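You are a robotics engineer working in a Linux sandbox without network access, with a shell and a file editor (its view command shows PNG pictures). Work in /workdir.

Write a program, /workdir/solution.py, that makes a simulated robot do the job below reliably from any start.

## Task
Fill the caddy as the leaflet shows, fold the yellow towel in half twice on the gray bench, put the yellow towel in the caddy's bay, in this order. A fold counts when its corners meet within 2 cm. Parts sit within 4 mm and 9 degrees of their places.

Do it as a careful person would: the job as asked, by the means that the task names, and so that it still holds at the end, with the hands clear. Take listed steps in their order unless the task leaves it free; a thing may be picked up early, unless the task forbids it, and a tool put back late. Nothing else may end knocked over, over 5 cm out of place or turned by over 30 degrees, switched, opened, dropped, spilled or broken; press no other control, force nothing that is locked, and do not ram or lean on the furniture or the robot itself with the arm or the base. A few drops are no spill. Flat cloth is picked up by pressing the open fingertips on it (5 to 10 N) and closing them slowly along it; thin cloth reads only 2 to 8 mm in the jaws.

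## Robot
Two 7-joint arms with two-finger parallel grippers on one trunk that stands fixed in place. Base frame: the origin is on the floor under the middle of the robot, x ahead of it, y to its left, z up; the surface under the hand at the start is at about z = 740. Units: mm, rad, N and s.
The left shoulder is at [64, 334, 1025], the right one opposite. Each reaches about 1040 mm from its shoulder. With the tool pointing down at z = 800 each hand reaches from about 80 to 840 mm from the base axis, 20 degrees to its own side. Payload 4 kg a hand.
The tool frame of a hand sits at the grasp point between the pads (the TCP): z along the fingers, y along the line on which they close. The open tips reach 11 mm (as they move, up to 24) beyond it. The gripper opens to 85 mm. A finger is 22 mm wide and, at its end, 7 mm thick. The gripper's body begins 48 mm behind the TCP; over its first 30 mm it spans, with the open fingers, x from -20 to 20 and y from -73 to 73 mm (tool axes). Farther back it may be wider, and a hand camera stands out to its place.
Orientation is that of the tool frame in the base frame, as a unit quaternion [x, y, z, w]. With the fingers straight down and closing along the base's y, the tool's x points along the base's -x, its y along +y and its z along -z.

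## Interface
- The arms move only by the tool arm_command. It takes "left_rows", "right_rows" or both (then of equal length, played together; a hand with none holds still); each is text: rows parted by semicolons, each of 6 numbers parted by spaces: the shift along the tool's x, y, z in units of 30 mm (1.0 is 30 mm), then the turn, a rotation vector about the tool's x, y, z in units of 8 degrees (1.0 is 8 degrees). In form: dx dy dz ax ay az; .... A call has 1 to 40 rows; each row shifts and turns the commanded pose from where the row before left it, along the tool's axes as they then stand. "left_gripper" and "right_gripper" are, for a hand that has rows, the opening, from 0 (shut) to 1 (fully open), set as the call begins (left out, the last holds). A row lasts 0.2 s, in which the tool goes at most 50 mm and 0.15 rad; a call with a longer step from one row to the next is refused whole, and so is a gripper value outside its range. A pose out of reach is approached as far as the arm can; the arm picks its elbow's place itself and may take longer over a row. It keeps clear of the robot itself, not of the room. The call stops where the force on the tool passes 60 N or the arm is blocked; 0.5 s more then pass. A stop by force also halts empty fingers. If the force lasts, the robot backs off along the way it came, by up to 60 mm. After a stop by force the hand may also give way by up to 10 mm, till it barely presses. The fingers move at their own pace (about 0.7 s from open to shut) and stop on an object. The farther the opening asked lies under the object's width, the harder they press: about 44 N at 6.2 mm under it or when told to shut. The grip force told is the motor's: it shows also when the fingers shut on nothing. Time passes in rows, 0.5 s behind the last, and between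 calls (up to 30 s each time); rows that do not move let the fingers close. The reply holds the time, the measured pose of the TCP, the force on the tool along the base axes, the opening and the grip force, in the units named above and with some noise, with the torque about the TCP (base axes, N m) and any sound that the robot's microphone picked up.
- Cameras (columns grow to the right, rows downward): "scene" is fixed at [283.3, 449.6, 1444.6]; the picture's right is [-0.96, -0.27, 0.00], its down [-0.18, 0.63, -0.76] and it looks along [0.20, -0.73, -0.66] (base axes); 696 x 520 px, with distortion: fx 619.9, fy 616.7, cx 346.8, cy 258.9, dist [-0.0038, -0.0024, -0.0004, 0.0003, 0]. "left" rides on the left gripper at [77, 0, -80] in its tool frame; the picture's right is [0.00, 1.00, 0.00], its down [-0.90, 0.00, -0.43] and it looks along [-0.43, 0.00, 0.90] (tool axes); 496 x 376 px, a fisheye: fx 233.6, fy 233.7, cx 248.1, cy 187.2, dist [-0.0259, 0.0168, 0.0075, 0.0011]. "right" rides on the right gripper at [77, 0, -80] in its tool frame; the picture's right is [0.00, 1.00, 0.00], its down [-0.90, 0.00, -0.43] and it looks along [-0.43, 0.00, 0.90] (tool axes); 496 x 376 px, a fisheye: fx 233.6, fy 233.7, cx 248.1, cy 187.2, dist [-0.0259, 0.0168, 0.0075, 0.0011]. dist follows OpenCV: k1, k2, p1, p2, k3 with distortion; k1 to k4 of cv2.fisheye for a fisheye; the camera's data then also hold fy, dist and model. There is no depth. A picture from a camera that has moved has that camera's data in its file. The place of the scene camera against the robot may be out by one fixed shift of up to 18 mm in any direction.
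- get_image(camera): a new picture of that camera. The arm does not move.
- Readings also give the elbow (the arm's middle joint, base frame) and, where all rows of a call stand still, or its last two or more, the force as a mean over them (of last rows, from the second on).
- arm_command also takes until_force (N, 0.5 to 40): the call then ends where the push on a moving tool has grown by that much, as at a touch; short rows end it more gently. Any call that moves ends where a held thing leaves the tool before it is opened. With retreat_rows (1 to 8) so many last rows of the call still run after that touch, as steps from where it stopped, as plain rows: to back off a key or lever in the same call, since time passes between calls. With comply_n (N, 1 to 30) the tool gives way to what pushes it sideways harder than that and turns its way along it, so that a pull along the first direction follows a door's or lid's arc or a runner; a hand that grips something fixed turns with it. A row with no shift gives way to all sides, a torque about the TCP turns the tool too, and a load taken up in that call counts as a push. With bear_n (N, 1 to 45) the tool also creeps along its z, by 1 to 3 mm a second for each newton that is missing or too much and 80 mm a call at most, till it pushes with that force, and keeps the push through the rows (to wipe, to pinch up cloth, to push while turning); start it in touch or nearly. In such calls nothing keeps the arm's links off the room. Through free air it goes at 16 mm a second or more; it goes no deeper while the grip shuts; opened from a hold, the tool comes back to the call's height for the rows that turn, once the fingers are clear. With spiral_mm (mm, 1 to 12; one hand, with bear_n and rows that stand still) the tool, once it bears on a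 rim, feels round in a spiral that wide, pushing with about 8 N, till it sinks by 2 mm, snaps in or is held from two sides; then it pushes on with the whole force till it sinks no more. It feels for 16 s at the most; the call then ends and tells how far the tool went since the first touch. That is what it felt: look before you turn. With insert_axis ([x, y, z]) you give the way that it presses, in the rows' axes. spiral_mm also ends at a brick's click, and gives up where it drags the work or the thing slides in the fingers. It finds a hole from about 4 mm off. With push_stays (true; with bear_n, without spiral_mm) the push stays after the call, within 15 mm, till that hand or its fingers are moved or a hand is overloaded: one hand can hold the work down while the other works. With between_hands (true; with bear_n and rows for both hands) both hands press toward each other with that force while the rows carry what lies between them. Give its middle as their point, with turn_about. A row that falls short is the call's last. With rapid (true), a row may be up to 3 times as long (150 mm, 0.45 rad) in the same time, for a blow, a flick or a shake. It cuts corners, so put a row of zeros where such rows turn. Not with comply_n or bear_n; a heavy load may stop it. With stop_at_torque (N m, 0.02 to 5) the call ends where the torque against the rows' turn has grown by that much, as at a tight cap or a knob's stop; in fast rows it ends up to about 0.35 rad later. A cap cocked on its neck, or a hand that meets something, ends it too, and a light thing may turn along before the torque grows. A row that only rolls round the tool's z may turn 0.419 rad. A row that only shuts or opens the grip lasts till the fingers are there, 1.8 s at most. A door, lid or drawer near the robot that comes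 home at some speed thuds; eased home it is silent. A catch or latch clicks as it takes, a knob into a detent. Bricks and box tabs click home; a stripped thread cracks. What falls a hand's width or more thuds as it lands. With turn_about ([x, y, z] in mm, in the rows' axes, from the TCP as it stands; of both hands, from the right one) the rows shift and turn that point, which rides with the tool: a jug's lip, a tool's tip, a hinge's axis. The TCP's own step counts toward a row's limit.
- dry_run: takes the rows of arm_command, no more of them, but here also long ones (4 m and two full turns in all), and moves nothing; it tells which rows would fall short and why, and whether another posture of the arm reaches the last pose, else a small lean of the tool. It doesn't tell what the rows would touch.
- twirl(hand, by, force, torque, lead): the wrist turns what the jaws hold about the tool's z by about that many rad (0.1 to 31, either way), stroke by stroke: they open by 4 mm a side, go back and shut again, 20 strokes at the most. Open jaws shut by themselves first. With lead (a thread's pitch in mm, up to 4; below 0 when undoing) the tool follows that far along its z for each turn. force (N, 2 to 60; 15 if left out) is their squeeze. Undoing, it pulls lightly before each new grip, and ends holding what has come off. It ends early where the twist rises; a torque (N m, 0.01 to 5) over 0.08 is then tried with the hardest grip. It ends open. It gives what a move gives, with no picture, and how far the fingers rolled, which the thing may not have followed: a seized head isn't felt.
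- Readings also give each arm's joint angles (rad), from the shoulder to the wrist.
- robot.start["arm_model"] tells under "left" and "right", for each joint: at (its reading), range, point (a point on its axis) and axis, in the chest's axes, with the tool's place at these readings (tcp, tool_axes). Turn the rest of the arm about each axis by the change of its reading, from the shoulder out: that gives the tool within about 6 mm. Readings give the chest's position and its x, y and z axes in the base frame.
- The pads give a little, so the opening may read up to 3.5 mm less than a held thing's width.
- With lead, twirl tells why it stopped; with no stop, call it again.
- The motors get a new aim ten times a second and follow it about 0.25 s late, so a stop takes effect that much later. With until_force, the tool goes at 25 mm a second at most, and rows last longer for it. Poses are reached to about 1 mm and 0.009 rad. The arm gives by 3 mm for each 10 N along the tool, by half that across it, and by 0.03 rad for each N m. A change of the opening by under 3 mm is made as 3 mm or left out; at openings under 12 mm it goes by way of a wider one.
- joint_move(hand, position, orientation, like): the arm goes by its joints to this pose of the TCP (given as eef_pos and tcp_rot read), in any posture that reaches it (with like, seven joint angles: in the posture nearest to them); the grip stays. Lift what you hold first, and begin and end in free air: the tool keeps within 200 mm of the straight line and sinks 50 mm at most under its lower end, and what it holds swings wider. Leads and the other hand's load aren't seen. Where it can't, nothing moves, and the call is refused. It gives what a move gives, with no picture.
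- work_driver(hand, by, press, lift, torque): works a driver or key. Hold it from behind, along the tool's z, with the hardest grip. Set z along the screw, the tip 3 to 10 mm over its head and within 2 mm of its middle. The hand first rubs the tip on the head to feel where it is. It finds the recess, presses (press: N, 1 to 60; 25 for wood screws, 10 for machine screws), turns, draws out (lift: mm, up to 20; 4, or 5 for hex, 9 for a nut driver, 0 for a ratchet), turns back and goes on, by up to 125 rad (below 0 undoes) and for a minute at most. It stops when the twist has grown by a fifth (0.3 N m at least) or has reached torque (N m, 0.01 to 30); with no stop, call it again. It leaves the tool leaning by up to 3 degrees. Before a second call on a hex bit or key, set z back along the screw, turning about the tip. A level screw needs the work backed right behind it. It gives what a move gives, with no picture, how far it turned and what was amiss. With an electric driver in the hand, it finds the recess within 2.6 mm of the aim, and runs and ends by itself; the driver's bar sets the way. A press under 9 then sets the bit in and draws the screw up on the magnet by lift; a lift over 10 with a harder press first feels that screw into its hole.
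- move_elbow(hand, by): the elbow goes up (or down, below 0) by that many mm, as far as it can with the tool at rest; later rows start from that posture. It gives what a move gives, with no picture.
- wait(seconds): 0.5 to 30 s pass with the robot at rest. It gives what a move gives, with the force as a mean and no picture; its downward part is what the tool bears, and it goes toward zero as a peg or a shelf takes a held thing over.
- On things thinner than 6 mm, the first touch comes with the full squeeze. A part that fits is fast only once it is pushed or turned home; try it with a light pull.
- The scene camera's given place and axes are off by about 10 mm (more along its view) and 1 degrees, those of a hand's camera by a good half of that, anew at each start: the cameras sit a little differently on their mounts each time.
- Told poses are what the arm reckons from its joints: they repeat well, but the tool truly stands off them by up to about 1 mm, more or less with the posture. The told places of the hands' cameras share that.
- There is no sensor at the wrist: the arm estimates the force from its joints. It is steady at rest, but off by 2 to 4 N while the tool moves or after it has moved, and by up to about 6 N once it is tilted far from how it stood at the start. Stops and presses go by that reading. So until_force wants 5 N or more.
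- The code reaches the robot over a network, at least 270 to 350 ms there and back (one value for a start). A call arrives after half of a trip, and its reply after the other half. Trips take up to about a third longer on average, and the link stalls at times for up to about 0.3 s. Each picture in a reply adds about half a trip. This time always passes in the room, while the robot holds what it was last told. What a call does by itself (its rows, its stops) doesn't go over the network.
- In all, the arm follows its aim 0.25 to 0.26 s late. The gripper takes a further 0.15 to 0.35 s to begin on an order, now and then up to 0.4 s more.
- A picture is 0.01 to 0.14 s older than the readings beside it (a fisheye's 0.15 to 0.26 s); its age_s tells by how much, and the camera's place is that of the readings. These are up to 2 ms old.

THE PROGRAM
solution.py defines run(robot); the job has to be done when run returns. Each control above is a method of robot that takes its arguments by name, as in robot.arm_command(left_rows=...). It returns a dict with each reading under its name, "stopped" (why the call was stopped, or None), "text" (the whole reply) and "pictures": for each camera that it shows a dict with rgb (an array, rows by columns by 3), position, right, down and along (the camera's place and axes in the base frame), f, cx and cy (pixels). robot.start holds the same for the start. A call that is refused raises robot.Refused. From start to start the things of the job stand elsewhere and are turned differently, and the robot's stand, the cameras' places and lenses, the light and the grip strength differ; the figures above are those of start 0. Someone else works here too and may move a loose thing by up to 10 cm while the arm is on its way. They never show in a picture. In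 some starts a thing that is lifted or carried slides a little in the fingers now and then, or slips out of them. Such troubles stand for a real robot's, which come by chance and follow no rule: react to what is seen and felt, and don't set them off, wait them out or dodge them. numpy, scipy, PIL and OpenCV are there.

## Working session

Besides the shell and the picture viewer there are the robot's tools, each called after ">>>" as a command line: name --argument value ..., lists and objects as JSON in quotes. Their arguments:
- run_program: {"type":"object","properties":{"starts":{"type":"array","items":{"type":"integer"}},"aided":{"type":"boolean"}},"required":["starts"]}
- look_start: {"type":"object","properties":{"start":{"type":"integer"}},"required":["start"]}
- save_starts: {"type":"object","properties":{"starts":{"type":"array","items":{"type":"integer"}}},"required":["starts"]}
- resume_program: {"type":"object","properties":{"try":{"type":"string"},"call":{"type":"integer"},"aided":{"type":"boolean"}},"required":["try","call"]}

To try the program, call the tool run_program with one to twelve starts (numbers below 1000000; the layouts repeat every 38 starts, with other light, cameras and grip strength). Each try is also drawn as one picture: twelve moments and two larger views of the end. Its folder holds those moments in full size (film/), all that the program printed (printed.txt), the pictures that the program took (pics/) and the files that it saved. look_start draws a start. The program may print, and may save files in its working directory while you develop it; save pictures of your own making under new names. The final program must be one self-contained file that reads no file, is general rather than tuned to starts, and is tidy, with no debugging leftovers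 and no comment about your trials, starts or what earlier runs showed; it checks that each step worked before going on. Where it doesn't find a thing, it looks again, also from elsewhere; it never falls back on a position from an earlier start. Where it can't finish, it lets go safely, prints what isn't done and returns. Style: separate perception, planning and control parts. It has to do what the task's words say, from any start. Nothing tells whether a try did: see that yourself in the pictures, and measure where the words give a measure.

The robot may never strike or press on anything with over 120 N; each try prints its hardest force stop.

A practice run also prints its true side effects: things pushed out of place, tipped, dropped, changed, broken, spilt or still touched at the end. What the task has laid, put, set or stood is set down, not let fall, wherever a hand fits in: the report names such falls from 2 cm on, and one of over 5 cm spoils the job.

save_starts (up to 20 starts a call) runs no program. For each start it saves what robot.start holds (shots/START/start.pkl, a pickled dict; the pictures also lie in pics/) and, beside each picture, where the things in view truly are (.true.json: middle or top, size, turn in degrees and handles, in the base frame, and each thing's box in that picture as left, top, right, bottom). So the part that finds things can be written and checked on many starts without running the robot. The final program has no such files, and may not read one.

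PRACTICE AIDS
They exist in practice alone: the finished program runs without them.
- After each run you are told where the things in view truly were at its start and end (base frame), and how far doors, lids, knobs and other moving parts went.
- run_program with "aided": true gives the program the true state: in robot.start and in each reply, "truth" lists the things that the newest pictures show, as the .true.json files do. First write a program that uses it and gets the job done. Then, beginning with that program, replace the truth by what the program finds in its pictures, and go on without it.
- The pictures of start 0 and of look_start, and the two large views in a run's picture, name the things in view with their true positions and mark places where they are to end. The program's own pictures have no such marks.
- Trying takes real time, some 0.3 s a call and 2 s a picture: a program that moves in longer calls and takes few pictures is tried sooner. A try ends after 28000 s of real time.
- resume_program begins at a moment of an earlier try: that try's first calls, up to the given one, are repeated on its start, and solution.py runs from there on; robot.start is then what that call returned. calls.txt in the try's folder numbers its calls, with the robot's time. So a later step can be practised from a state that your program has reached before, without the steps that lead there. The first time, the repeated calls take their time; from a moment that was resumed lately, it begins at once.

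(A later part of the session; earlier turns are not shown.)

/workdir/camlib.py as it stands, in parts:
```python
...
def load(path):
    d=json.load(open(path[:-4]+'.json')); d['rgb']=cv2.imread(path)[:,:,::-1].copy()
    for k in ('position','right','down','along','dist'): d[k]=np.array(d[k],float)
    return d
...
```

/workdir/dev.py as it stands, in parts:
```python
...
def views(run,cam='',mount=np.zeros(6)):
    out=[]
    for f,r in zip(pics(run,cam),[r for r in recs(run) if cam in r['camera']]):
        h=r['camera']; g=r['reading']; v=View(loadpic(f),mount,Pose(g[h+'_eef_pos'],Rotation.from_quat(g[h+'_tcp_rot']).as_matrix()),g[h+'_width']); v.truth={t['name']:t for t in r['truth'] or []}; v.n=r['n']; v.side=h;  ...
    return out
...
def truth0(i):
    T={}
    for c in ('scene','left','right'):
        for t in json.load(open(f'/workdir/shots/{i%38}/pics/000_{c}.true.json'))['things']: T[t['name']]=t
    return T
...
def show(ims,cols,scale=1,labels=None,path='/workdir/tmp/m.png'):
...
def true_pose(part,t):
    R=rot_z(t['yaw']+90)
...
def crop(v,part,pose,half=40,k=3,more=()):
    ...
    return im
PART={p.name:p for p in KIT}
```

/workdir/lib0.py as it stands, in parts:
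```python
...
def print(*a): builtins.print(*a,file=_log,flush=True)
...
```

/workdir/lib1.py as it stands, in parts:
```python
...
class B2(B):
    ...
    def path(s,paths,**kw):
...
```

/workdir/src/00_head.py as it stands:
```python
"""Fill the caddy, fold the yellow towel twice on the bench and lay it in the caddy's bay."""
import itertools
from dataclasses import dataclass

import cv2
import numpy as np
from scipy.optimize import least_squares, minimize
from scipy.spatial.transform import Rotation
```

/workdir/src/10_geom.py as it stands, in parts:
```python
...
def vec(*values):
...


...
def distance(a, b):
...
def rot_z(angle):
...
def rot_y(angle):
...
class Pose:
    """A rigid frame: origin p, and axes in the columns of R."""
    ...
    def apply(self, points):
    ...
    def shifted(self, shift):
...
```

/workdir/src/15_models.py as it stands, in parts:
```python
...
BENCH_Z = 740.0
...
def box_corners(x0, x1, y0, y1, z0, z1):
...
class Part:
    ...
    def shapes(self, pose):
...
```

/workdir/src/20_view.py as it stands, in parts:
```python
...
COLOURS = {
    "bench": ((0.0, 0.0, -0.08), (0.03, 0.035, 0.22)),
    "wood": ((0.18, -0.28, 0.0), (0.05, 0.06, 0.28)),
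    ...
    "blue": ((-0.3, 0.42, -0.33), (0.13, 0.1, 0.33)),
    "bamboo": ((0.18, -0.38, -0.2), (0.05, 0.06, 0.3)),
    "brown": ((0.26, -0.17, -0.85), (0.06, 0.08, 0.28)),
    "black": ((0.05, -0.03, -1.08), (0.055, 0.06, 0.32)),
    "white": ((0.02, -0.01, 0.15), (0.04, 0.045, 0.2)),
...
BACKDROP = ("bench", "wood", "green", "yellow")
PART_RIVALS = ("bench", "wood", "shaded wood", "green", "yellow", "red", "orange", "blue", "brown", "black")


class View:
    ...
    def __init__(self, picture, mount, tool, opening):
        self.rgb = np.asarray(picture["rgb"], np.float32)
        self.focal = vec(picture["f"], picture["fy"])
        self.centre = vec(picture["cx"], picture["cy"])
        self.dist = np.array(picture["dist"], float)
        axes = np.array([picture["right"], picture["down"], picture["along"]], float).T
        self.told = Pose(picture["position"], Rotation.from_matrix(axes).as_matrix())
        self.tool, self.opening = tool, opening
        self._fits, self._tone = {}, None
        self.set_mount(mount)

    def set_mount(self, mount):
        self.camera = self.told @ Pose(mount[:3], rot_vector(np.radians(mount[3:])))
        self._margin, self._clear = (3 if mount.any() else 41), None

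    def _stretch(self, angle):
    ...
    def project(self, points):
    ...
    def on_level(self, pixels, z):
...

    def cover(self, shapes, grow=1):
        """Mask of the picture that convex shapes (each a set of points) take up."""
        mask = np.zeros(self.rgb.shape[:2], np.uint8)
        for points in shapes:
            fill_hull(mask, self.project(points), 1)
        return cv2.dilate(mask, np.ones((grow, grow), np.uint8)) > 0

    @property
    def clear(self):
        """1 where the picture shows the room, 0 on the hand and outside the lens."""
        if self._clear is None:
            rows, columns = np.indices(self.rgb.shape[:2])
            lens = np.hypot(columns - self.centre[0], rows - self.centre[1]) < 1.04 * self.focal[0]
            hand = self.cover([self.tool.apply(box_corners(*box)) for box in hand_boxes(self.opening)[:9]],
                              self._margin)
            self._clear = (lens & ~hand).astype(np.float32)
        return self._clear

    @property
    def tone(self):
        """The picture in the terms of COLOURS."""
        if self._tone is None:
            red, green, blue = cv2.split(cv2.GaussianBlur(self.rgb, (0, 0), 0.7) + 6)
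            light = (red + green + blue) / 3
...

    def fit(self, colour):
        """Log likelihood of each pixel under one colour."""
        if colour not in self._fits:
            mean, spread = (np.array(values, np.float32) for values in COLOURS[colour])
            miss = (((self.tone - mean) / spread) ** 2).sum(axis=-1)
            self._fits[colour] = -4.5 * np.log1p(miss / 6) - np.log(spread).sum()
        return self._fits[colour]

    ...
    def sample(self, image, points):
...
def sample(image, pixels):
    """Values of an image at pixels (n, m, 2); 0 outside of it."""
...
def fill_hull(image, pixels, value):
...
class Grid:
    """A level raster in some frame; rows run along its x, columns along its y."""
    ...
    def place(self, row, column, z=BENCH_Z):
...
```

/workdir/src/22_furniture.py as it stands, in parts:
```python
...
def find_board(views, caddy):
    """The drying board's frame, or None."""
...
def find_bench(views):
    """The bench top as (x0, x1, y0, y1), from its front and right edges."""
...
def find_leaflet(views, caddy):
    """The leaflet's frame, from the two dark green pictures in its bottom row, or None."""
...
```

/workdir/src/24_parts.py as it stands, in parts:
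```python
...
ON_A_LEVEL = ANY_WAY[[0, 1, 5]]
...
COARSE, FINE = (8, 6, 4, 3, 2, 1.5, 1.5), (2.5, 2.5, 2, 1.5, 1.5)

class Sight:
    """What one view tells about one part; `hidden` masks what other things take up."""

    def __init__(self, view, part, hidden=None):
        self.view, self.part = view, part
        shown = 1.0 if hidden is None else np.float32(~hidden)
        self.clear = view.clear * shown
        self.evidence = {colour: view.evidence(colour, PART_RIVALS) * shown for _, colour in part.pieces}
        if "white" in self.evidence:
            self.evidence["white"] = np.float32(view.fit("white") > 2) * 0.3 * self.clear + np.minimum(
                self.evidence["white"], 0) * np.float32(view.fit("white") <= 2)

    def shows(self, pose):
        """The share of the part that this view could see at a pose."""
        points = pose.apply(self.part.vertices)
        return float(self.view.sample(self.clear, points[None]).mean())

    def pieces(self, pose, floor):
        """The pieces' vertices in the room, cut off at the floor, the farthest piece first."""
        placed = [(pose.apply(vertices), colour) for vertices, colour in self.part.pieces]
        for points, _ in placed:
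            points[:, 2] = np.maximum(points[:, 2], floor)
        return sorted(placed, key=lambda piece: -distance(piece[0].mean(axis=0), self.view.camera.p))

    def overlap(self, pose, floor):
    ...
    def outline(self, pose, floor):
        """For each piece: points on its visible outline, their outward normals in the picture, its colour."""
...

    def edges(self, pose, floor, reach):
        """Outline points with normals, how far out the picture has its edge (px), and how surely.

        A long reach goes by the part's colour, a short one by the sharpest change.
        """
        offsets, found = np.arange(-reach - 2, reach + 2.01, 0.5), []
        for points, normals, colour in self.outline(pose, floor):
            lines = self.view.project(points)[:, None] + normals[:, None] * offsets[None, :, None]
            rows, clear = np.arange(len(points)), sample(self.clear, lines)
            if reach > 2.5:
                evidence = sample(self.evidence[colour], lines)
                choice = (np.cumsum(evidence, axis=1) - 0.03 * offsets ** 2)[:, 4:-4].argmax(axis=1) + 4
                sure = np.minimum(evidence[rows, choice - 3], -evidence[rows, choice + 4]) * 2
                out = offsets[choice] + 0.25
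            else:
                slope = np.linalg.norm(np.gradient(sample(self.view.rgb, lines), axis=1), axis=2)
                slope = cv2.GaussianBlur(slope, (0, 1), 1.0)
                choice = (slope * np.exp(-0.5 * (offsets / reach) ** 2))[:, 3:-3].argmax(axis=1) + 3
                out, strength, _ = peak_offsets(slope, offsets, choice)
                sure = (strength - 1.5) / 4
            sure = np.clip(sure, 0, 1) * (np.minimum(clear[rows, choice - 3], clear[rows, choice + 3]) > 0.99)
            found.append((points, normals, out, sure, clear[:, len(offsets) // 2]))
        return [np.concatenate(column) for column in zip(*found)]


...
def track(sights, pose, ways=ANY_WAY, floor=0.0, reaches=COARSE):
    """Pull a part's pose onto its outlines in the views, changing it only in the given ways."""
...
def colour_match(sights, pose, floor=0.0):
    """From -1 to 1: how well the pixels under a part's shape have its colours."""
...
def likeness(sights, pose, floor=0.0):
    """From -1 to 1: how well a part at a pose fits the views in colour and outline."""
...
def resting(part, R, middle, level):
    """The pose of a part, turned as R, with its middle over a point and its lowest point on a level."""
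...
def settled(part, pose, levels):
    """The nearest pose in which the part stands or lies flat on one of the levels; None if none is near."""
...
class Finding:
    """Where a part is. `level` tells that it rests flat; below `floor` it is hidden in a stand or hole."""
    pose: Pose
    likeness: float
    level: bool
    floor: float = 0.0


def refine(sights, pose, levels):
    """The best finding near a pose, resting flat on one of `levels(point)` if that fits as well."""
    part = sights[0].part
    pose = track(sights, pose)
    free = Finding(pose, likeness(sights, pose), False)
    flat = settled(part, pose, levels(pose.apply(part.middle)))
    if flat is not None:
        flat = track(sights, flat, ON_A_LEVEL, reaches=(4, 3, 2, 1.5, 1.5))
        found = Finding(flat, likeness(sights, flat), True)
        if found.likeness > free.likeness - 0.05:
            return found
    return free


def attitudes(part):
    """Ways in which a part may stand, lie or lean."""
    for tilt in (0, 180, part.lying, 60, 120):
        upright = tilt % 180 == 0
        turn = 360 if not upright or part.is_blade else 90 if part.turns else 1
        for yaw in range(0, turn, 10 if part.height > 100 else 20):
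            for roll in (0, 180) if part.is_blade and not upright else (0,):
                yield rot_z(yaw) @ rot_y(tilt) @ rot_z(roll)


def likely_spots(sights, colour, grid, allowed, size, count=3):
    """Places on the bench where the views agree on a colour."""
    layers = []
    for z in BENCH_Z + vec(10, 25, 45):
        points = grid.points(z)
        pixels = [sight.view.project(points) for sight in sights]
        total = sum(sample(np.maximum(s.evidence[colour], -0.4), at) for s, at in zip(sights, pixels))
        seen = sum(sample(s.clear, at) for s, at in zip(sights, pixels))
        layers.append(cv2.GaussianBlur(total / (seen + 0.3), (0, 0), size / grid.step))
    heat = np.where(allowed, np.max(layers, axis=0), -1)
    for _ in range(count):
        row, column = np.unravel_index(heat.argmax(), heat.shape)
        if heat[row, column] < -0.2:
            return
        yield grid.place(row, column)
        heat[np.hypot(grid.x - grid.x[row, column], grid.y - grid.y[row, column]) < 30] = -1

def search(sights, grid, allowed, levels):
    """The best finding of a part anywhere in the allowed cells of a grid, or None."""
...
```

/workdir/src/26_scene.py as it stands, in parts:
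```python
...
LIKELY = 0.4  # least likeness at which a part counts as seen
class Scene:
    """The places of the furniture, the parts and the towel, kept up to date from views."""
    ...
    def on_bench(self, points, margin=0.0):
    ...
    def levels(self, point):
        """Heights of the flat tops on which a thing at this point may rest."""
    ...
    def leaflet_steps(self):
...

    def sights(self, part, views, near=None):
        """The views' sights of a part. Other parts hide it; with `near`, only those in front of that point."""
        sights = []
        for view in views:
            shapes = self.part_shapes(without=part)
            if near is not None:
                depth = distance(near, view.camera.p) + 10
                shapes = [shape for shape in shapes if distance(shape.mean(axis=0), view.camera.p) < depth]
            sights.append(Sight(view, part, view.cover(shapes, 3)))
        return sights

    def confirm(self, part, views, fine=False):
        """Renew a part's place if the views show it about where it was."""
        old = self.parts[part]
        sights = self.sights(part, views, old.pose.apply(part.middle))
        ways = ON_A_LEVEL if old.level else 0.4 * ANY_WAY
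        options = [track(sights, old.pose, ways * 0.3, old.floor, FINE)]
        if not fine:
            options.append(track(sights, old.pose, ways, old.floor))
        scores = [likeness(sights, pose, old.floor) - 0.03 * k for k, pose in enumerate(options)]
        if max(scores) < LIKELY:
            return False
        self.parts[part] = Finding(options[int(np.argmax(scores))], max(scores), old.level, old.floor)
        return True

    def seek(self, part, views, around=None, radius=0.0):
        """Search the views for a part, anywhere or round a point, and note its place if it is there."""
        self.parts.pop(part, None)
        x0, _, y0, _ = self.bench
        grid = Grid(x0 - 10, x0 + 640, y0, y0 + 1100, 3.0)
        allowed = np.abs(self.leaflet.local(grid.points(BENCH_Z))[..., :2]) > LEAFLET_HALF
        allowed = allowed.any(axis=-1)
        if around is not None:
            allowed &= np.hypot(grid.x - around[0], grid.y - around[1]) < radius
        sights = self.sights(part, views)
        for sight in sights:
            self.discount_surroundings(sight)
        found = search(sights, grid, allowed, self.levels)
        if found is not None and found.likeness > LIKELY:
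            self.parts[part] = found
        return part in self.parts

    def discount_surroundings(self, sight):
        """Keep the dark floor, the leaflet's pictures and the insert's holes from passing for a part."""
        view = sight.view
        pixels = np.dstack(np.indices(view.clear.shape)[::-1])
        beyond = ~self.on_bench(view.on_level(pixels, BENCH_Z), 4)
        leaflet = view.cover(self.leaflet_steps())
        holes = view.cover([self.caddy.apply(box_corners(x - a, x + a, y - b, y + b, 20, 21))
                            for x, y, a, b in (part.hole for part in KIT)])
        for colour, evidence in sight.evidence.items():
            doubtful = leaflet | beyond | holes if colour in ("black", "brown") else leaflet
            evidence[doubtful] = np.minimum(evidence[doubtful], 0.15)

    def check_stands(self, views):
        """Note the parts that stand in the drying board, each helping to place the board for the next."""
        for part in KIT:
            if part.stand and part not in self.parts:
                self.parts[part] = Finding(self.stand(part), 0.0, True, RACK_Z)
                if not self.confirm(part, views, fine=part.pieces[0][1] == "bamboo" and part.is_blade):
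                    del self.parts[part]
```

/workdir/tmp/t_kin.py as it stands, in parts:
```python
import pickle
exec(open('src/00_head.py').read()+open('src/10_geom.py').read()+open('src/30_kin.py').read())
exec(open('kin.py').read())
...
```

View /workdir/tmp/m.png

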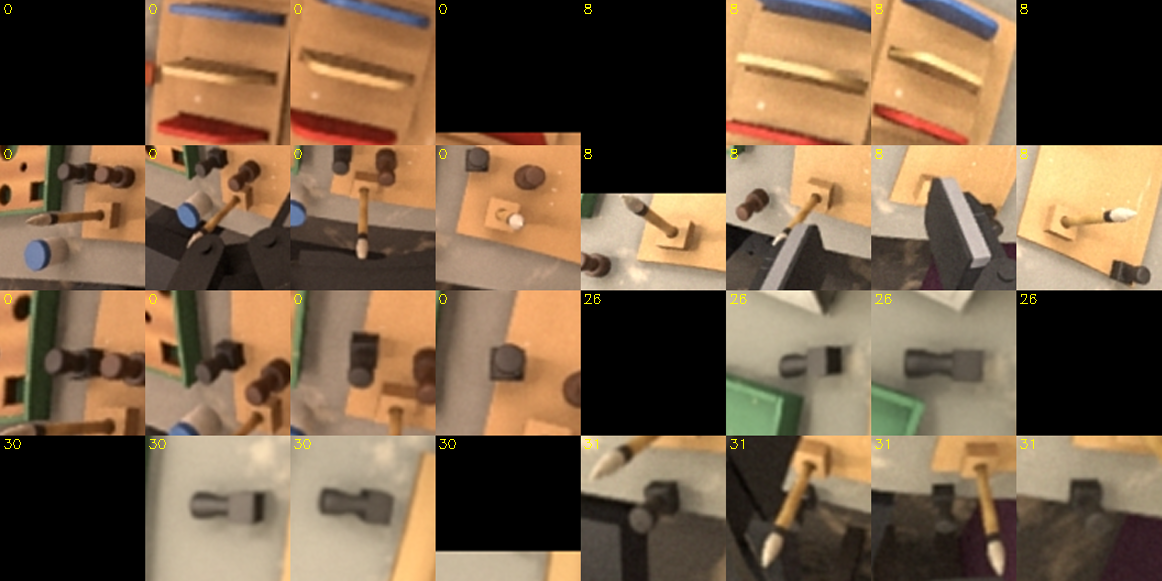

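```bash
cd /workdir; cat > tmp/t7.py <<'E'
import sys,time; sys.path.insert(0,'/workdir')
from dev import *
np.set_printoptions(precision=2)
M=pickle.load(open('tmp/mounts.pkl','rb'))
for st in (0,2,8,13,26,30,31):
    m,cp,cR=M[st]; vs=views(f'011_start{st}','right',m)[:4]; T=truth0(st)
    for name in ('square stamp','bamboo rib','slip brush'):
        p=PART[name]; t=T[name]; P=true_pose(p,t); a=[]
        for v in vs:
            if t['tilt']: mk=v.cover([np.array(t['centre'])+box_corners(-6,6,-6,6,-3,3)])
            else:
                sh=p.shapes(P)[:1] if 'brush' in name else p.shapes(P)
                if p.stand:
                    for s in sh: s[:,2]=np.maximum(s[:,2],772)
                mk=cv2.erode(np.uint8(v.cover(sh)),np.ones((3,3)))>0
            a.append(v.tone[mk&(v.clear>0)])
        a=np.vstack(a); out=f'{st} {name} n{len(a)} '+' '.join(str(np.percentile(a[:,k],[10,50,90])) for k in range(3))
        if not t['tilt']:
            fl=RACK_Z if p.stand else 0; ss=[Sight(v,p) for v in vs]; P=track(ss,P,ON_A_LEVEL*.3,fl,FINE)
            out+=f' L {likeness(ss,P,fl):.2f} c {colour_match(ss,P,fl):.2f} | off '+str(np.array([likeness(ss,track(ss,P.shifted(d),ON_A_LEVEL*.3,fl,FINE),fl) for d in (vec(20,0,0),vec(-20,0,0),vec(22,-14,0))]))
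        print(out)
E
python3 tmp/t7.py
```

```text
0 square stamp n817 [0.02 0.09 0.23] [-0.27 -0.05  0.04] [-1.43 -0.82 -0.4 ] L 0.43 c -0.23 | off [-0.   -0.09 -0.2 ]
0 bamboo rib n421 [0.07 0.13 0.22] [-0.37 -0.27 -0.2 ] [-0.36  0.12  0.36] L 0.38 c -0.23 | off [0.1  0.06 0.  ]
0 slip brush n254 [0.03 0.21 0.3 ] [-0.49 -0.36 -0.03] [-0.81 -0.4   0.32] L 0.31 c -0.20 | off [-0.06 -0.   -0.11]
2 square stamp n586 [0.03 0.07 0.18] [-0.18 -0.04  0.02] [-1.42 -0.98 -0.57] L 0.60 c 0.20 | off [-0.01 -0.   -0.09]
2 bamboo rib n847 [0.12 0.21 0.29] [-0.42 -0.35 -0.24] [-0.66 -0.33  0.26] L 0.34 c -0.26 | off [0.06 0.06 0.11]
2 slip brush n327 [0.11 0.21 0.26] [-0.43 -0.38 -0.1 ] [-0.57 -0.3  -0.11] L 0.41 c 0.01 | off [ 0.1  -0.02  0.  ]
8 square stamp n798 [0.03 0.07 0.16] [-0.18 -0.03  0.04] [-1.18 -0.9  -0.47] L 0.60 c 0.17 | off [-0.13  0.05 -0.18]
8 bamboo rib n356 [-0.01  0.1   0.24] [-0.39 -0.27 -0.2 ] [-0.48  0.01  0.29] L 0.33 c -0.27 | off [0.03 0.01 0.2 ]
8 slip brush n364 [0.12 0.2  0.26] [-0.46 -0.38 -0.12] [-0.71 -0.38 -0.07] L 0.33 c -0.08 | off [-0.12 -0.06 -0.04]
13 square stamp n758 [0.01 0.03 0.05] [-0.06 -0.01  0.02] [-1.31 -0.97 -0.54] L 0.68 c 0.36 | off [-0.08 -0.04 -0.23]
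13 bamboo rib n1083 [0.08 0.19 0.32] [-0.43 -0.37 -0.22] [-0.55 -0.24  0.31] L 0.29 c -0.26 | off [-0.01 -0.05  0.01]
13 slip brush n286 [0.05 0.17 0.28] [-0.5  -0.36 -0.06] [-0.48 -0.17  0.19] L 0.40 c -0.05 | off [0.02 0.07 0.03]
26 square stamp n130 [0.   0.01 0.02] [0.   0.04 0.06] [-0.81 -0.6  -0.21]
26 bamboo rib n521 [0.04 0.14 0.21] [-0.38 -0.3  -0.19] [-0.48 -0.03  0.36] L 0.38 c -0.23 | off [0.16 0.08 0.14]
26 slip brush n326 [0.11 0.19 0.27] [-0.45 -0.37 -0.1 ] [-0.62 -0.28  0.03] L 0.40 c -0.02 | off [-0.07  0.   -0.09]
30 square stamp n142 [0.01 0.02 0.03] [-0.02  0.01  0.04] [-0.87 -0.64 -0.21]
30 bamboo rib n476 [0.01 0.1  0.2 ] [-0.37 -0.28 -0.2 ] [-0.38  0.01  0.29] L 0.35 c -0.20 | off [0.16 0.1  0.17]
30 slip brush n428 [0.11 0.18 0.23] [-0.42 -0.35 -0.15] [-0.48 -0.2  -0.04] L 0.39 c 0.04 | off [-0.07  0.03 -0.09]
31 square stamp n678 [0.02 0.05 0.18] [-0.25 -0.02  0.04] [-1.32 -1.01 -0.48] L 0.58 c 0.37 | off [0.   0.36 0.01]
31 bamboo rib n875 [0.05 0.2  0.27] [-0.41 -0.34 -0.21] [-0.64 -0.32  0.27] L 0.32 c -0.26 | off [0.   0.02 0.02]
31 slip brush n412 [0.13 0.18 0.27] [-0.47 -0.37 -0.16] [-0.61 -0.22 -0.04] L 0.38 c -0.03 | off [0.02 0.08 0.02]
```

```bash
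cd /workdir; python3 - <<'E'
s=open('src/20_view.py').read()
s=s.replace('"bench": ((0.0, 0.0, -0.08), (0.03, 0.035, 0.22)),','"bench": ((0.0, 0.0, -0.06), (0.03, 0.035, 0.17)),')
s=s.replace('"black": ((0.05, -0.03, -1.08), (0.055, 0.06, 0.32)),','"black": ((0.04, -0.01, -0.88), (0.045, 0.05, 0.33)),')
s=s.replace('"bamboo": ((0.18, -0.38, -0.2), (0.05, 0.06, 0.3)),','"bamboo": ((0.17, -0.35, -0.15), (0.065, 0.07, 0.35)),')
s=s.replace('''PART_RIVALS = ("bench", "wood", "shaded wood", "green", "yellow", "red", "orange", "blue", "brown", "black")
''','''WOODS = ("wood", "shaded wood")
DISTINCT = ("bench", "green", "yellow", "red", "orange", "blue", "brown", "black")
''')
s=s.replace('''        self._margin, self._clear = (3 if mount.any() else 41), None
''','''        self._margin = 3 if mount.any() else 41
        self._clear = self._ground = None
''')
s=s.replace('''    @property
    def tone(self):''','''    @property
    def ground(self):
        """For each pixel, where its ray meets the bench's level."""
        if self._ground is None:
            self._ground = self.on_level(np.dstack(np.indices(self.rgb.shape[:2])[::-1]), BENCH_Z)
        return self._ground

    @property
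    def tone(self):''')
open('src/20_view.py','w').write(s)
s=open('src/24_parts.py').read()
a=s.index('class Sight:'); b=s.index('    def shows(')
s=s[:a]+'''class Sight:
    """What one view tells about one part.

    `hidden` masks what other things take up; `lookalikes` masks, by colour, where that colour proves little.
    """

    def __init__(self, view, part, hidden, lookalikes):
        self.view, self.part = view, part
        self.clear = view.clear * ~hidden
        self.evidence = {}
        for _, colour in part.pieces:
            evidence = view.evidence(colour, DISTINCT if colour == "bamboo" else DISTINCT + WOODS)
            if colour == "white":
                evidence = np.where(view.fit(colour) > 2, 0.3 * view.clear, np.minimum(evidence, 0))
            self.evidence[colour] = np.where(lookalikes(colour), np.minimum(evidence, 0.15), evidence) * ~hidden

'''+s[b:]
open('src/24_parts.py','w').write(s)
s=open('src/26_scene.py').read()
s=s.replace("sights.append(Sight(view, part, view.cover(shapes, 3)))","sights.append(Sight(view, part, view.cover(shapes, 3), partial(self.lookalikes, view)))")
a=s.index('    def discount_surroundings'); b=s.index('    def check_stands')
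s=s[:a]+s[b:]
s=s.replace('''        sights = self.sights(part, views)
        for sight in sights:
            self.discount_surroundings(sight)
        found = search(sights, grid, allowed, self.levels)
''','''        found = search(self.sights(part, views), grid, allowed, self.levels)
''')
s=s.replace('''    def sights(self''','''    def lookalikes(self, view, colour):
        """Mask of where a view has other things in this colour: the leaflet, wood, holes and the floor."""
        shapes = self.leaflet_steps()
        if colour == "bamboo":
            furniture = self.furniture()
            shapes += [furniture[1], *furniture[6:9]]
        if colour in ("black", "brown"):
            shapes += [self.caddy.apply(box_corners(x - a, x + a, y - b, y + b, 20, 21))
                       for x, y, a, b in (part.hole for part in KIT)]
            return view.cover(shapes) | ~self.on_bench(view.ground, 4)
        return view.cover(shapes, 5)

    def sights(self''')
s=s.replace("""        options = [track(sights, old.pose, ways * 0.3, old.floor, FINE)]
        if not fine:
            options.append(track(sights, old.pose, ways, old.floor))
""","""        options = [track(sights, old.pose, 0.3 * ways, old.floor, FINE), track(sights, old.pose, ways, old.floor)]
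""").replace("def confirm(self, part, views, fine=False):","def confirm(self, part, views):").replace(''', fine=part.pieces[0][1] == "bamboo" and part.is_blade)''',')')
s=s.replace("Note the parts that stand in the drying board, each helping to place the board for the next.","Note which parts stand in the drying board.")
open('src/26_scene.py','w').write(s)
s=open('src/00_head.py').read()
s=s.replace("from dataclasses import dataclass\n","from dataclasses import dataclass\nfrom functools import lru_cache, partial\n")
open('src/00_head.py','w').write(s)
s=open('src/20_view.py').read()
s=s.replace('''        for points in shapes:
            fill_hull(mask, self.project(points), 1)
''','''        for points in shapes:
            if len(points) == 8 and np.ptp(points, axis=0).max() > 100:
                points = np.linspace(points[:, None], points[None], 7).reshape(-1, 3)
            fill_hull(mask, self.project(points), 1)
''')
open('src/20_view.py','w').write(s)
E
(python3 tmp/t5.py 0 2 4 8 9 13 > tmp/o1.txt 2>&1 &  python3 tmp/t5.py 18 21 26 29 30 31 > tmp/o2.txt 2>&1; wait); cat tmp/o1.txt tmp/o2.txt
```

```text
0 4.2s red[1.  0.2] 0.66 y-0.2 | blu[ 0.4 -0.3] 0.72 y-0.5 | bam[0.9 0.7] 0.52 y-0.2 | jar[-1.4  1.7 -2.8] 0.68 FREE T4/0 | tex[ 0.4 -0.1 -1.7] 0.74 FREE T121/59 | rou[0.4 0.4] 0.57 | squ[0.6 0.4] 0.49 y-0.7 | bru[ 0.3 -0.5] 0.41
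2 4.2s red[ 0.5 -0.3] 0.69 y-0.0 | blu[ 1.3 -0.3] 0.81 y0.4 | bam[ 1.4 -0.8] 0.49 y0.5 | jar[0.5 0.5] 0.62 | tex[ 0.7 -0.4] 0.67 T90/90 | rou[ 0.4 -0.5] 0.59 | squ[ 0.5 -0.7] 0.64 y2.0 | bru[ 0.7 -0.3] 0.46
4 4.1s red[-0.3  0.1] 0.59 y-0.3 | blu[ 0.8 -0.2] 0.69 y0.7 | bam[0.2 0.3] 0.47 y0.5 | jar[0.3 1. ] 0.63 | tex[-0.   0.4] 0.70 | rou[-0.2  0.7] 0.50 | squ[0.1 1. ] 0.71 y-0.9 | bru[-0.6  0.4] 0.41
8 5.2s red[ 0.6 -1.6] 0.62 y-0.5 | blu[-0.3 -1.4] 0.70 y0.3 | bam[ 0.1 -2.5] 0.44 y0.9 | jar[ 1.1 -1.3] 0.62 | tex[ 0.8 -0.9] 0.68 | rou[ 0.5 -1.4] 0.63 | squ[-0.1 -0.7] 0.63 y-0.5 | bru[161.4 546.1 -44.5] 0.51 FREE T130/0
9 4.2s red[0.9 0.8] 0.72 y-0.6 | blu[ 0.5 -0.5] 0.74 y-0.3 | bam[ 0.8 -0.9] 0.53 y-0.5 | jar[1.  1.8] 0.64 T89/89 | tex[ 0.4 -0.5] 0.68 T90/90 | rou[ 0.3 -0.2] 0.73 | squ[0.9 0.3] 0.50 y0.6 | bru[ 0.5 -0. ] 0.45
13 4.1s red[ 1.1 -0.2] 0.70 y-0.1 | blu[ 1.4 -0.4] 0.75 y0.0 | bam[ 1.3 -0.2] 0.45 y0.5 | jar[0.8 0.7] 0.79 | tex[0.9 0.2] 0.74 | rou[ 1.2 -0.1] 0.56 | squ[ 0.8 -0. ] 0.76 y0.1 | bru[1.1 0.1] 0.44
18 4.2s red[-0.8 -0.9] 0.68 y1.0 | blu[-1.3 -2.3] 0.73 y0.9 | bam[-1.4 -2.2] 0.54 y0.2 | jar[-0.4 -0.6] 0.76 | tex[-1.  -1.2] 0.77 | rou[-0.7 -1.6] 0.69 T97/96 | squ[-1.3 -1.2] 0.44 y-0.7 | bru[-1.1 -1.6] 0.45
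21 4.1s red[ 0.8 -0.2] 0.63 y-0.2 | blu[ 0.8 -0.3] 0.67 y-0.2 | bam[-4.4  0.3] 0.54 y0.0 | jar[ 0.7 -0. ] 0.62 | tex[1.  0.2] 0.68 | rou[0.9 0.3] 0.57 | squ[ 1.2 -0.1] 0.60 y0.4 | bru[0.7 0. ] 0.52
26 3.9s red[ 0.3 -0.5] 0.65 y0.4 | blu[ 0.2 -0.1] 0.77 y-0.2 | bam[ 0.4 -0.5] 0.51 y-0.5 | jar[ 0.3 -0.1] 0.73 | tex[-0.2  0. ] 0.70 | rou[-0.2 -0.1] 0.71 | squ[  1.3 -13.7  15. ] 0.41 T0/93 | bru[-0.5 -1.2] 0.44
29 4.0s red[ 0.3 -1.3] 0.68 y0.4 | blu[ 0.2 -2.2] 0.74 y0.4 | bam[ 0.3 -2. ] 0.55 y0.2 | jar[ 0.5 -0.4] 0.75 | tex[-0.  -1.3] 0.70 | rou[ 0.  -1.5] 0.71 | squ[ 0.1 -1.2] 0.84 y-0.6 | bru[-0.2 -0.7] 0.48
30 4.3s red[ 1.2 -0.1] 0.68 y0.6 | blu[0.6 0. ] 0.77 y-0.0 | bam[0.8 0.6] 0.47 y-0.3 | jar[0.6 1.3] 0.71 | tex[ 0.4 -0.2] 0.64 | rou[1.  0.6] 0.68 | squ[1.4 4.6 8.6] 0.46 FREE T75/93 | bru[0.7 0.8] 0.46
31 4.1s red[-0.  -1.4] 0.64 y-0.2 | blu[ 0.7 -0.9] 0.80 y0.7 | bam[ 0.7 -1. ] 0.48 y0.8 | jar[0.  0.3] 0.62 T89/89 | tex[ 0.5 -0.1] 0.68 | rou[ 0.9 -0.6] 0.65 | squ[ 0.8 -0.2] 0.50 y4.1 | bru[ 0.4 -1.1] 0.48
```

```bash
cd /workdir; cat >> dev.py <<'E'
def scene_of(st):
    M=pickle.load(open('/workdir/tmp/mounts.pkl','rb')); m,cp,cR=M[st]; C=Pose(cp,cR); vs=views(f'011_start{st}','right',m)[:4]
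    be=find_bench(vs); L=find_leaflet(vs,C) or Pose([be[0]+570,be[2]+690,740])
    return Scene(be,C,find_board(vs,C),L),vs
E
cat > tmp/t8.py <<'E'
import sys,time; sys.path.insert(0,'/workdir')
from dev import *
ims=[]
for st in (26,30):
    sc,vs=scene_of(st); p=PART['square stamp']; t=truth0(st)[p.name]; ss=sc.sights(p,vs[1:3])
    c=[resting(p,rot_z(y)@rot_y(p.lying),np.array(t['centre']),740) for y in range(0,360,5)]
    P=max(c,key=lambda P:likeness(ss,P)); P2=track(ss,P,ON_A_LEVEL,0,FINE); print(t,likeness(ss,P),colour_match(ss,P),likeness(ss,P2),refine(ss,P,sc.levels).likeness)
    for s in ss: ims+= [crop(s.view,p,P2,24,6)]; cc=np.round(s.view.project(P2.apply(p.middle))).astype(int); ims.append(cv2.resize(127+127*s.evidence['black'][cc[1]-24:cc[1]+24,cc[0]-24:cc[0]+24],None,fx=6,fy=6,interpolation=0))
show(ims,4)
E
python3 tmp/t8.py
```

```text
{'name': 'square stamp', 'centre': [649.0, -384.0, 751.0], 'size': [22.0, 22.0, 52.0], 'yaw': -172.0, 'tilt': 93, 'foot_top_z': [738.0, 763.0], 'box': [267, 218, 291, 232]} 0.590655256938818 0.2507443170689343 0.6257763748284888 0.625853360143235
{'name': 'square stamp', 'centre': [611.0, -502.0, 751.0], 'size': [22.0, 22.0, 52.0], 'yaw': 95.0, 'tilt': 93, 'foot_top_z': [738.0, 763.0], 'box': [192, 230, 220, 246]} 0.6003139436339607 0.25389665895075814 0.6143502342892236 0.6143042780576901
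```

View /workdir/tmp/m.png

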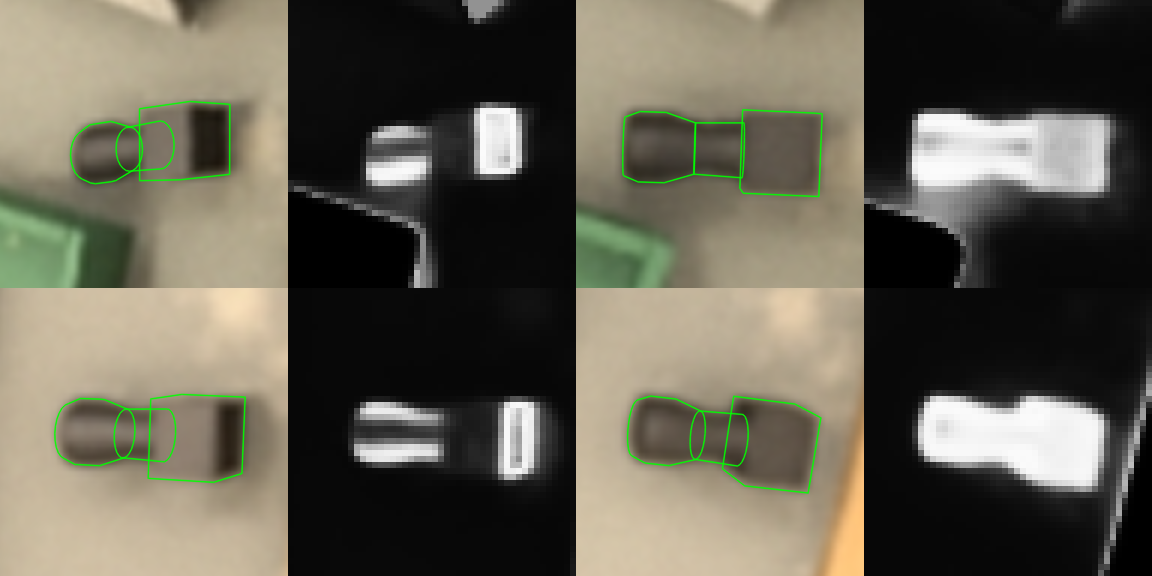

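```bash
cd /workdir; python3 - <<'E'
s=open('src/20_view.py').read()
s=s.replace("self._fits, self._tone = {}, None","self._fits, self._tone, self._slopes = {}, None, None")
s=s.replace('''    def fit(self, colour):''','''    @property
    def slopes(self):
        """The picture's gradients along its columns and rows."""
        if self._slopes is None:
            self._slopes = np.gradient(cv2.GaussianBlur(self.rgb, (0, 0), 0.9), axis=(1, 0))
        return self._slopes

    def fit(self, colour):''')
open('src/20_view.py','w').write(s)
s=open('src/24_parts.py').read()
s=s.replace('''    def edges(self''','''    def scan(self, pose, shifts):
        """A rough likeness of the part at a pose moved by each shift, and the share of it in sight."""
        middle = pose.apply(self.part.middle)
        moves = (self.view.project(middle + shifts) - self.view.project(middle))[:, None]
        total, seen, count = np.zeros(len(shifts)), np.zeros(len(shifts)), 5
        for points, normals, colour in self.outline(pose, 0.0):
            pixels = self.view.project(points) + moves
            across = sum(sample(slope, pixels) * normals[:, k, None] for k, slope in enumerate(self.view.slopes))
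            edge = np.minimum(np.linalg.norm(across, axis=2) / 14, 1)
            within, without = (sample(self.evidence[colour], pixels + side * normals) for side in (-2.5, 2.5))
            clear = sample(self.clear, pixels)
            total += (clear * (0.7 * edge + 0.3 * within - 0.15 * np.maximum(without, 0))).sum(axis=1)
            seen, count = seen + clear.sum(axis=1), count + len(points)
        return total / count, seen / count

    def edges(self''')
a=s.index('def refine(');
s=s[:a]+'''def refine(sights, pose, levels):
    """The best finding near a pose, resting flat on one of `levels(point)` if that fits as well."""
    part = sights[0].part
    free = track(sights, pose, reaches=(4, 3) + FINE)
    findings = [Finding(free, likeness(sights, free), False)]
    for guess in (pose, free):
        flat = settled(part, guess, levels(guess.apply(part.middle)))
        if flat is not None:
            flat = track(sights, flat, ON_A_LEVEL, reaches=FINE)
            findings.append(Finding(flat, likeness(sights, flat), True))
    return max(findings, key=Finding.merit)


def attitudes(part):
    """Ways in which a part may stand, lie or lean."""
    for tilt in (0, part.lying, 60) if part.is_reversible else (0, 180, part.lying, 60, 120):
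        upright = tilt % 180 == 0
        turn = 360 if not upright or part.is_blade else 90 if part.turns else 1
        step = (15 if part.height < 100 else 6) * (2 if tilt in (60, 120) else 1)
        for yaw in range(0, turn, step):
            for roll in (0, 180) if part.is_blade and not upright else (0,):
                yield rot_z(yaw) @ rot_y(tilt) @ rot_z(roll)


def likely_spots(sights, colour, grid, allowed, size, count=3):
    """Places on the bench where the views agree on a colour."""
    layers = []
    for z in BENCH_Z + vec(10, 25, 45):
        points = grid.points(z)
        pixels = [sight.view.project(points) for sight in sights]
        total = sum(sample(np.maximum(s.evidence[colour], -0.4), at) for s, at in zip(sights, pixels))
        seen = sum(sample(s.clear, at) for s, at in zip(sights, pixels))
        layers.append(cv2.GaussianBlur(total / (seen + 0.3), (0, 0), size / grid.step))
    heat = np.where(allowed, np.max(layers, axis=0), -1)
    enough = max(heat.max() - 0.45, -0.2)
    for _ in range(count):
        row, column = np.unravel_index(heat.argmax(), heat.shape)
        if heat[row, column] < enough:
            return
        yield grid.place(row, column)
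        heat[np.hypot(grid.x - grid.x[row, column], grid.y - grid.y[row, column]) < 30] = -1


def guesses_at(sights, spot, anchor, level, count=4):
    """The likeliest distinct poses of a part whose point `anchor` is near a spot."""
    part, scored, kept = sights[0].part, [], []
    shifts = Grid(-21, 22, -21, 22, 3.0).points(0.0).reshape(-1, 3)
    for R in attitudes(part):
        pose = resting(part, R, spot + R @ (part.middle - anchor), level)
        total, seen = np.sum([sight.scan(pose, shifts) for sight in sights], axis=0)
        scores = total / (seen + 0.3)
        scored.append((scores.max(), pose.shifted(shifts[scores.argmax()])))
    for _, pose in sorted(scored, key=lambda entry: -entry[0]):
        if len(kept) < count and all(differ(part, pose, other) for other in kept):
            kept.append(pose)
    return kept


def search(sights, grid, allowed, levels):
    """The best finding of a part anywhere in the allowed cells of a grid, or None."""
    part, findings = sights[0].part, []
    colour = part.mark
    vertices = np.vstack([vertices for vertices, c in part.pieces if c == colour])
    anchor, size = (vertices.min(axis=0) + vertices.max(axis=0)) / 2, np.median(np.ptp(vertices, axis=0))
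    for spot in likely_spots(sights, colour, grid, allowed, min(size, 30) / 4):
        near = sorted(sights, key=lambda s: distance(s.view.camera.p, spot) / (s.shows(Pose(spot)) + 0.01))[:3]
        findings += [refine(near, pose, levels) for pose in guesses_at(near, spot, anchor, max(levels(spot)))]
    return max(findings, key=Finding.merit, default=None)


def differ(part, a, b):
    """Are two attitudes of a part clearly not the same?"""
    return a.R[:, 2] @ b.R[:, 2] < 0.7 or (part.is_blade and a.R[:, 1] @ b.R[:, 1] < 0.7)


'''
s=s.replace('''    floor: float = 0.0

''','''    floor: float = 0.0

    def merit(self):
        return self.likeness + 0.07 * self.level

''',1)
open('src/24_parts.py','w').write(s)
s=open('src/15_models.py').read()
s=s.replace('''    @property
    def is_blade(self):''','''    @property
    def mark(self):
        """The colour by which it is best found."""
        return next(colour for _, colour in self.pieces if colour != "white")

    @property
    def is_blade(self):''')
open('src/15_models.py','w').write(s)
s=open('src/26_scene.py').read()
s=s.replace('''    def confirm(self, part, views):''','''    def confirm(self, part, views, enough=LIKELY):''').replace("if max(scores) < LIKELY:","if max(scores) < enough:").replace("if not self.confirm(part, views):","if not self.confirm(part, views, 0.3):")
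open('src/26_scene.py','w').write(s)
E
(python3 tmp/t5.py 0 2 4 8 9 13 > tmp/o1.txt 2>&1 &  python3 tmp/t5.py 18 21 26 29 30 31 > tmp/o2.txt 2>&1; wait); cat tmp/o1.txt tmp/o2.txt | sed 's/red.*| bam/bam/'
```

```text
0 5.8s bam[0.9 0.7] 0.52 y-0.2 | jar[0.4 0.3] 0.63 | tex[ -2.1   1.8 -15.2] 0.72 T90/59 | rou[0.4 0.4] 0.56 | squ[0.6 0.4] 0.49 y-0.6 | bru[ 0.3 -0.5] 0.41
2 5.8s bam[ 1.4 -0.8] 0.49 y0.5 | jar[0.5 0.5] 0.62 | tex[ 0.7 -0.5] 0.66 T90/90 | rou[ 0.4 -0.5] 0.59 | squ[ 0.6 -0.7] 0.64 y1.0 | bru[ 0.7 -0.3] 0.46
4 4.8s bam[0.2 0.3] 0.47 y0.5 | jar[0.4 1. ] 0.63 | tex[-0.   0.4] 0.70 | rou[-0.2  0.7] 0.51 | squ[0.1 0.9] 0.71 y-0.9 | bru[-0.6  0.4] 0.41
8 4.2s bam[ 0.1 -2.5] 0.44 y0.9 | jar[ 1.1 -1.3] 0.62 | tex[ 0.8 -0.9] 0.68 | rou[ 0.4 -1.4] 0.64 | squ[-0.1 -0.8] 0.63 y-0.5 | bru[-0.  -0.5] 0.38
9 5.9s bam[ 0.8 -0.9] 0.53 y-0.5 | jar[1.  1.8] 0.64 T89/89 | tex[ 0.4 -0.4] 0.68 T90/90 | rou[ 0.3 -0.2] 0.73 | squ[0.9 0.3] 0.50 y0.4 | bru[ 0.5 -0. ] 0.45
13 5.3s bam[ 1.3 -0.2] 0.45 y0.5 | jar[0.8 0.7] 0.79 | tex[0.9 0.2] 0.75 | rou[ 1.2 -0.1] 0.56 | squ[ 0.8 -0. ] 0.77 y-0.5 | bru[1.1 0.1] 0.44
18 5.6s bam[-1.4 -2.2] 0.54 y0.2 | jar[-0.4 -0.6] 0.76 | tex[-1.  -1.2] 0.77 | rou[-0.7 -1.7] 0.69 T97/96 | squ[-1.3 -1.2] 0.44 y-0.8 | bru[-1.1 -1.6] 0.45
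21 5.9s bam[-4.4  0.3] 0.54 y0.0 | jar[ 0.7 -0. ] 0.63 | tex[1.  0.2] 0.69 | rou[0.9 0.2] 0.57 | squ[ 1.3 -0.1] 0.60 y0.4 | bru[0.7 0. ] 0.52
26 5.1s bam[ 0.4 -0.5] 0.51 y-0.5 | jar[ 0.3 -0.1] 0.73 | tex[-0.2  0. ] 0.70 | rou[-0.2 -0.1] 0.71 | squ[-0.5  0.2] 0.63 T93/93 | bru[-0.5 -1.2] 0.44
29 4.4s bam[ 0.3 -2. ] 0.55 y0.2 | jar[ 0.5 -0.4] 0.75 | tex[-0.  -1.4] 0.70 | rou[ 0.  -1.5] 0.71 | squ[ 0.1 -1.2] 0.84 y-0.7 | bru[-0.2 -0.7] 0.48
30 5.3s bam[0.8 0.6] 0.47 y-0.3 | jar[0.7 1.3] 0.72 | tex[ 0.3 -0.2] 0.64 | rou[1.  0.6] 0.68 | squ[0.2 0.7] 0.61 T93/93 | bru[0.7 0.8] 0.46
31 5.6s bam[ 0.7 -1. ] 0.48 y0.8 | jar[0.  0.3] 0.62 T89/89 | tex[ 0.5 -0.1] 0.68 | rou[ 0.8 -0.6] 0.65 | squ[ 0.8 -0.3] 0.50 y3.4 | bru[ 0.4 -1.1] 0.48
```

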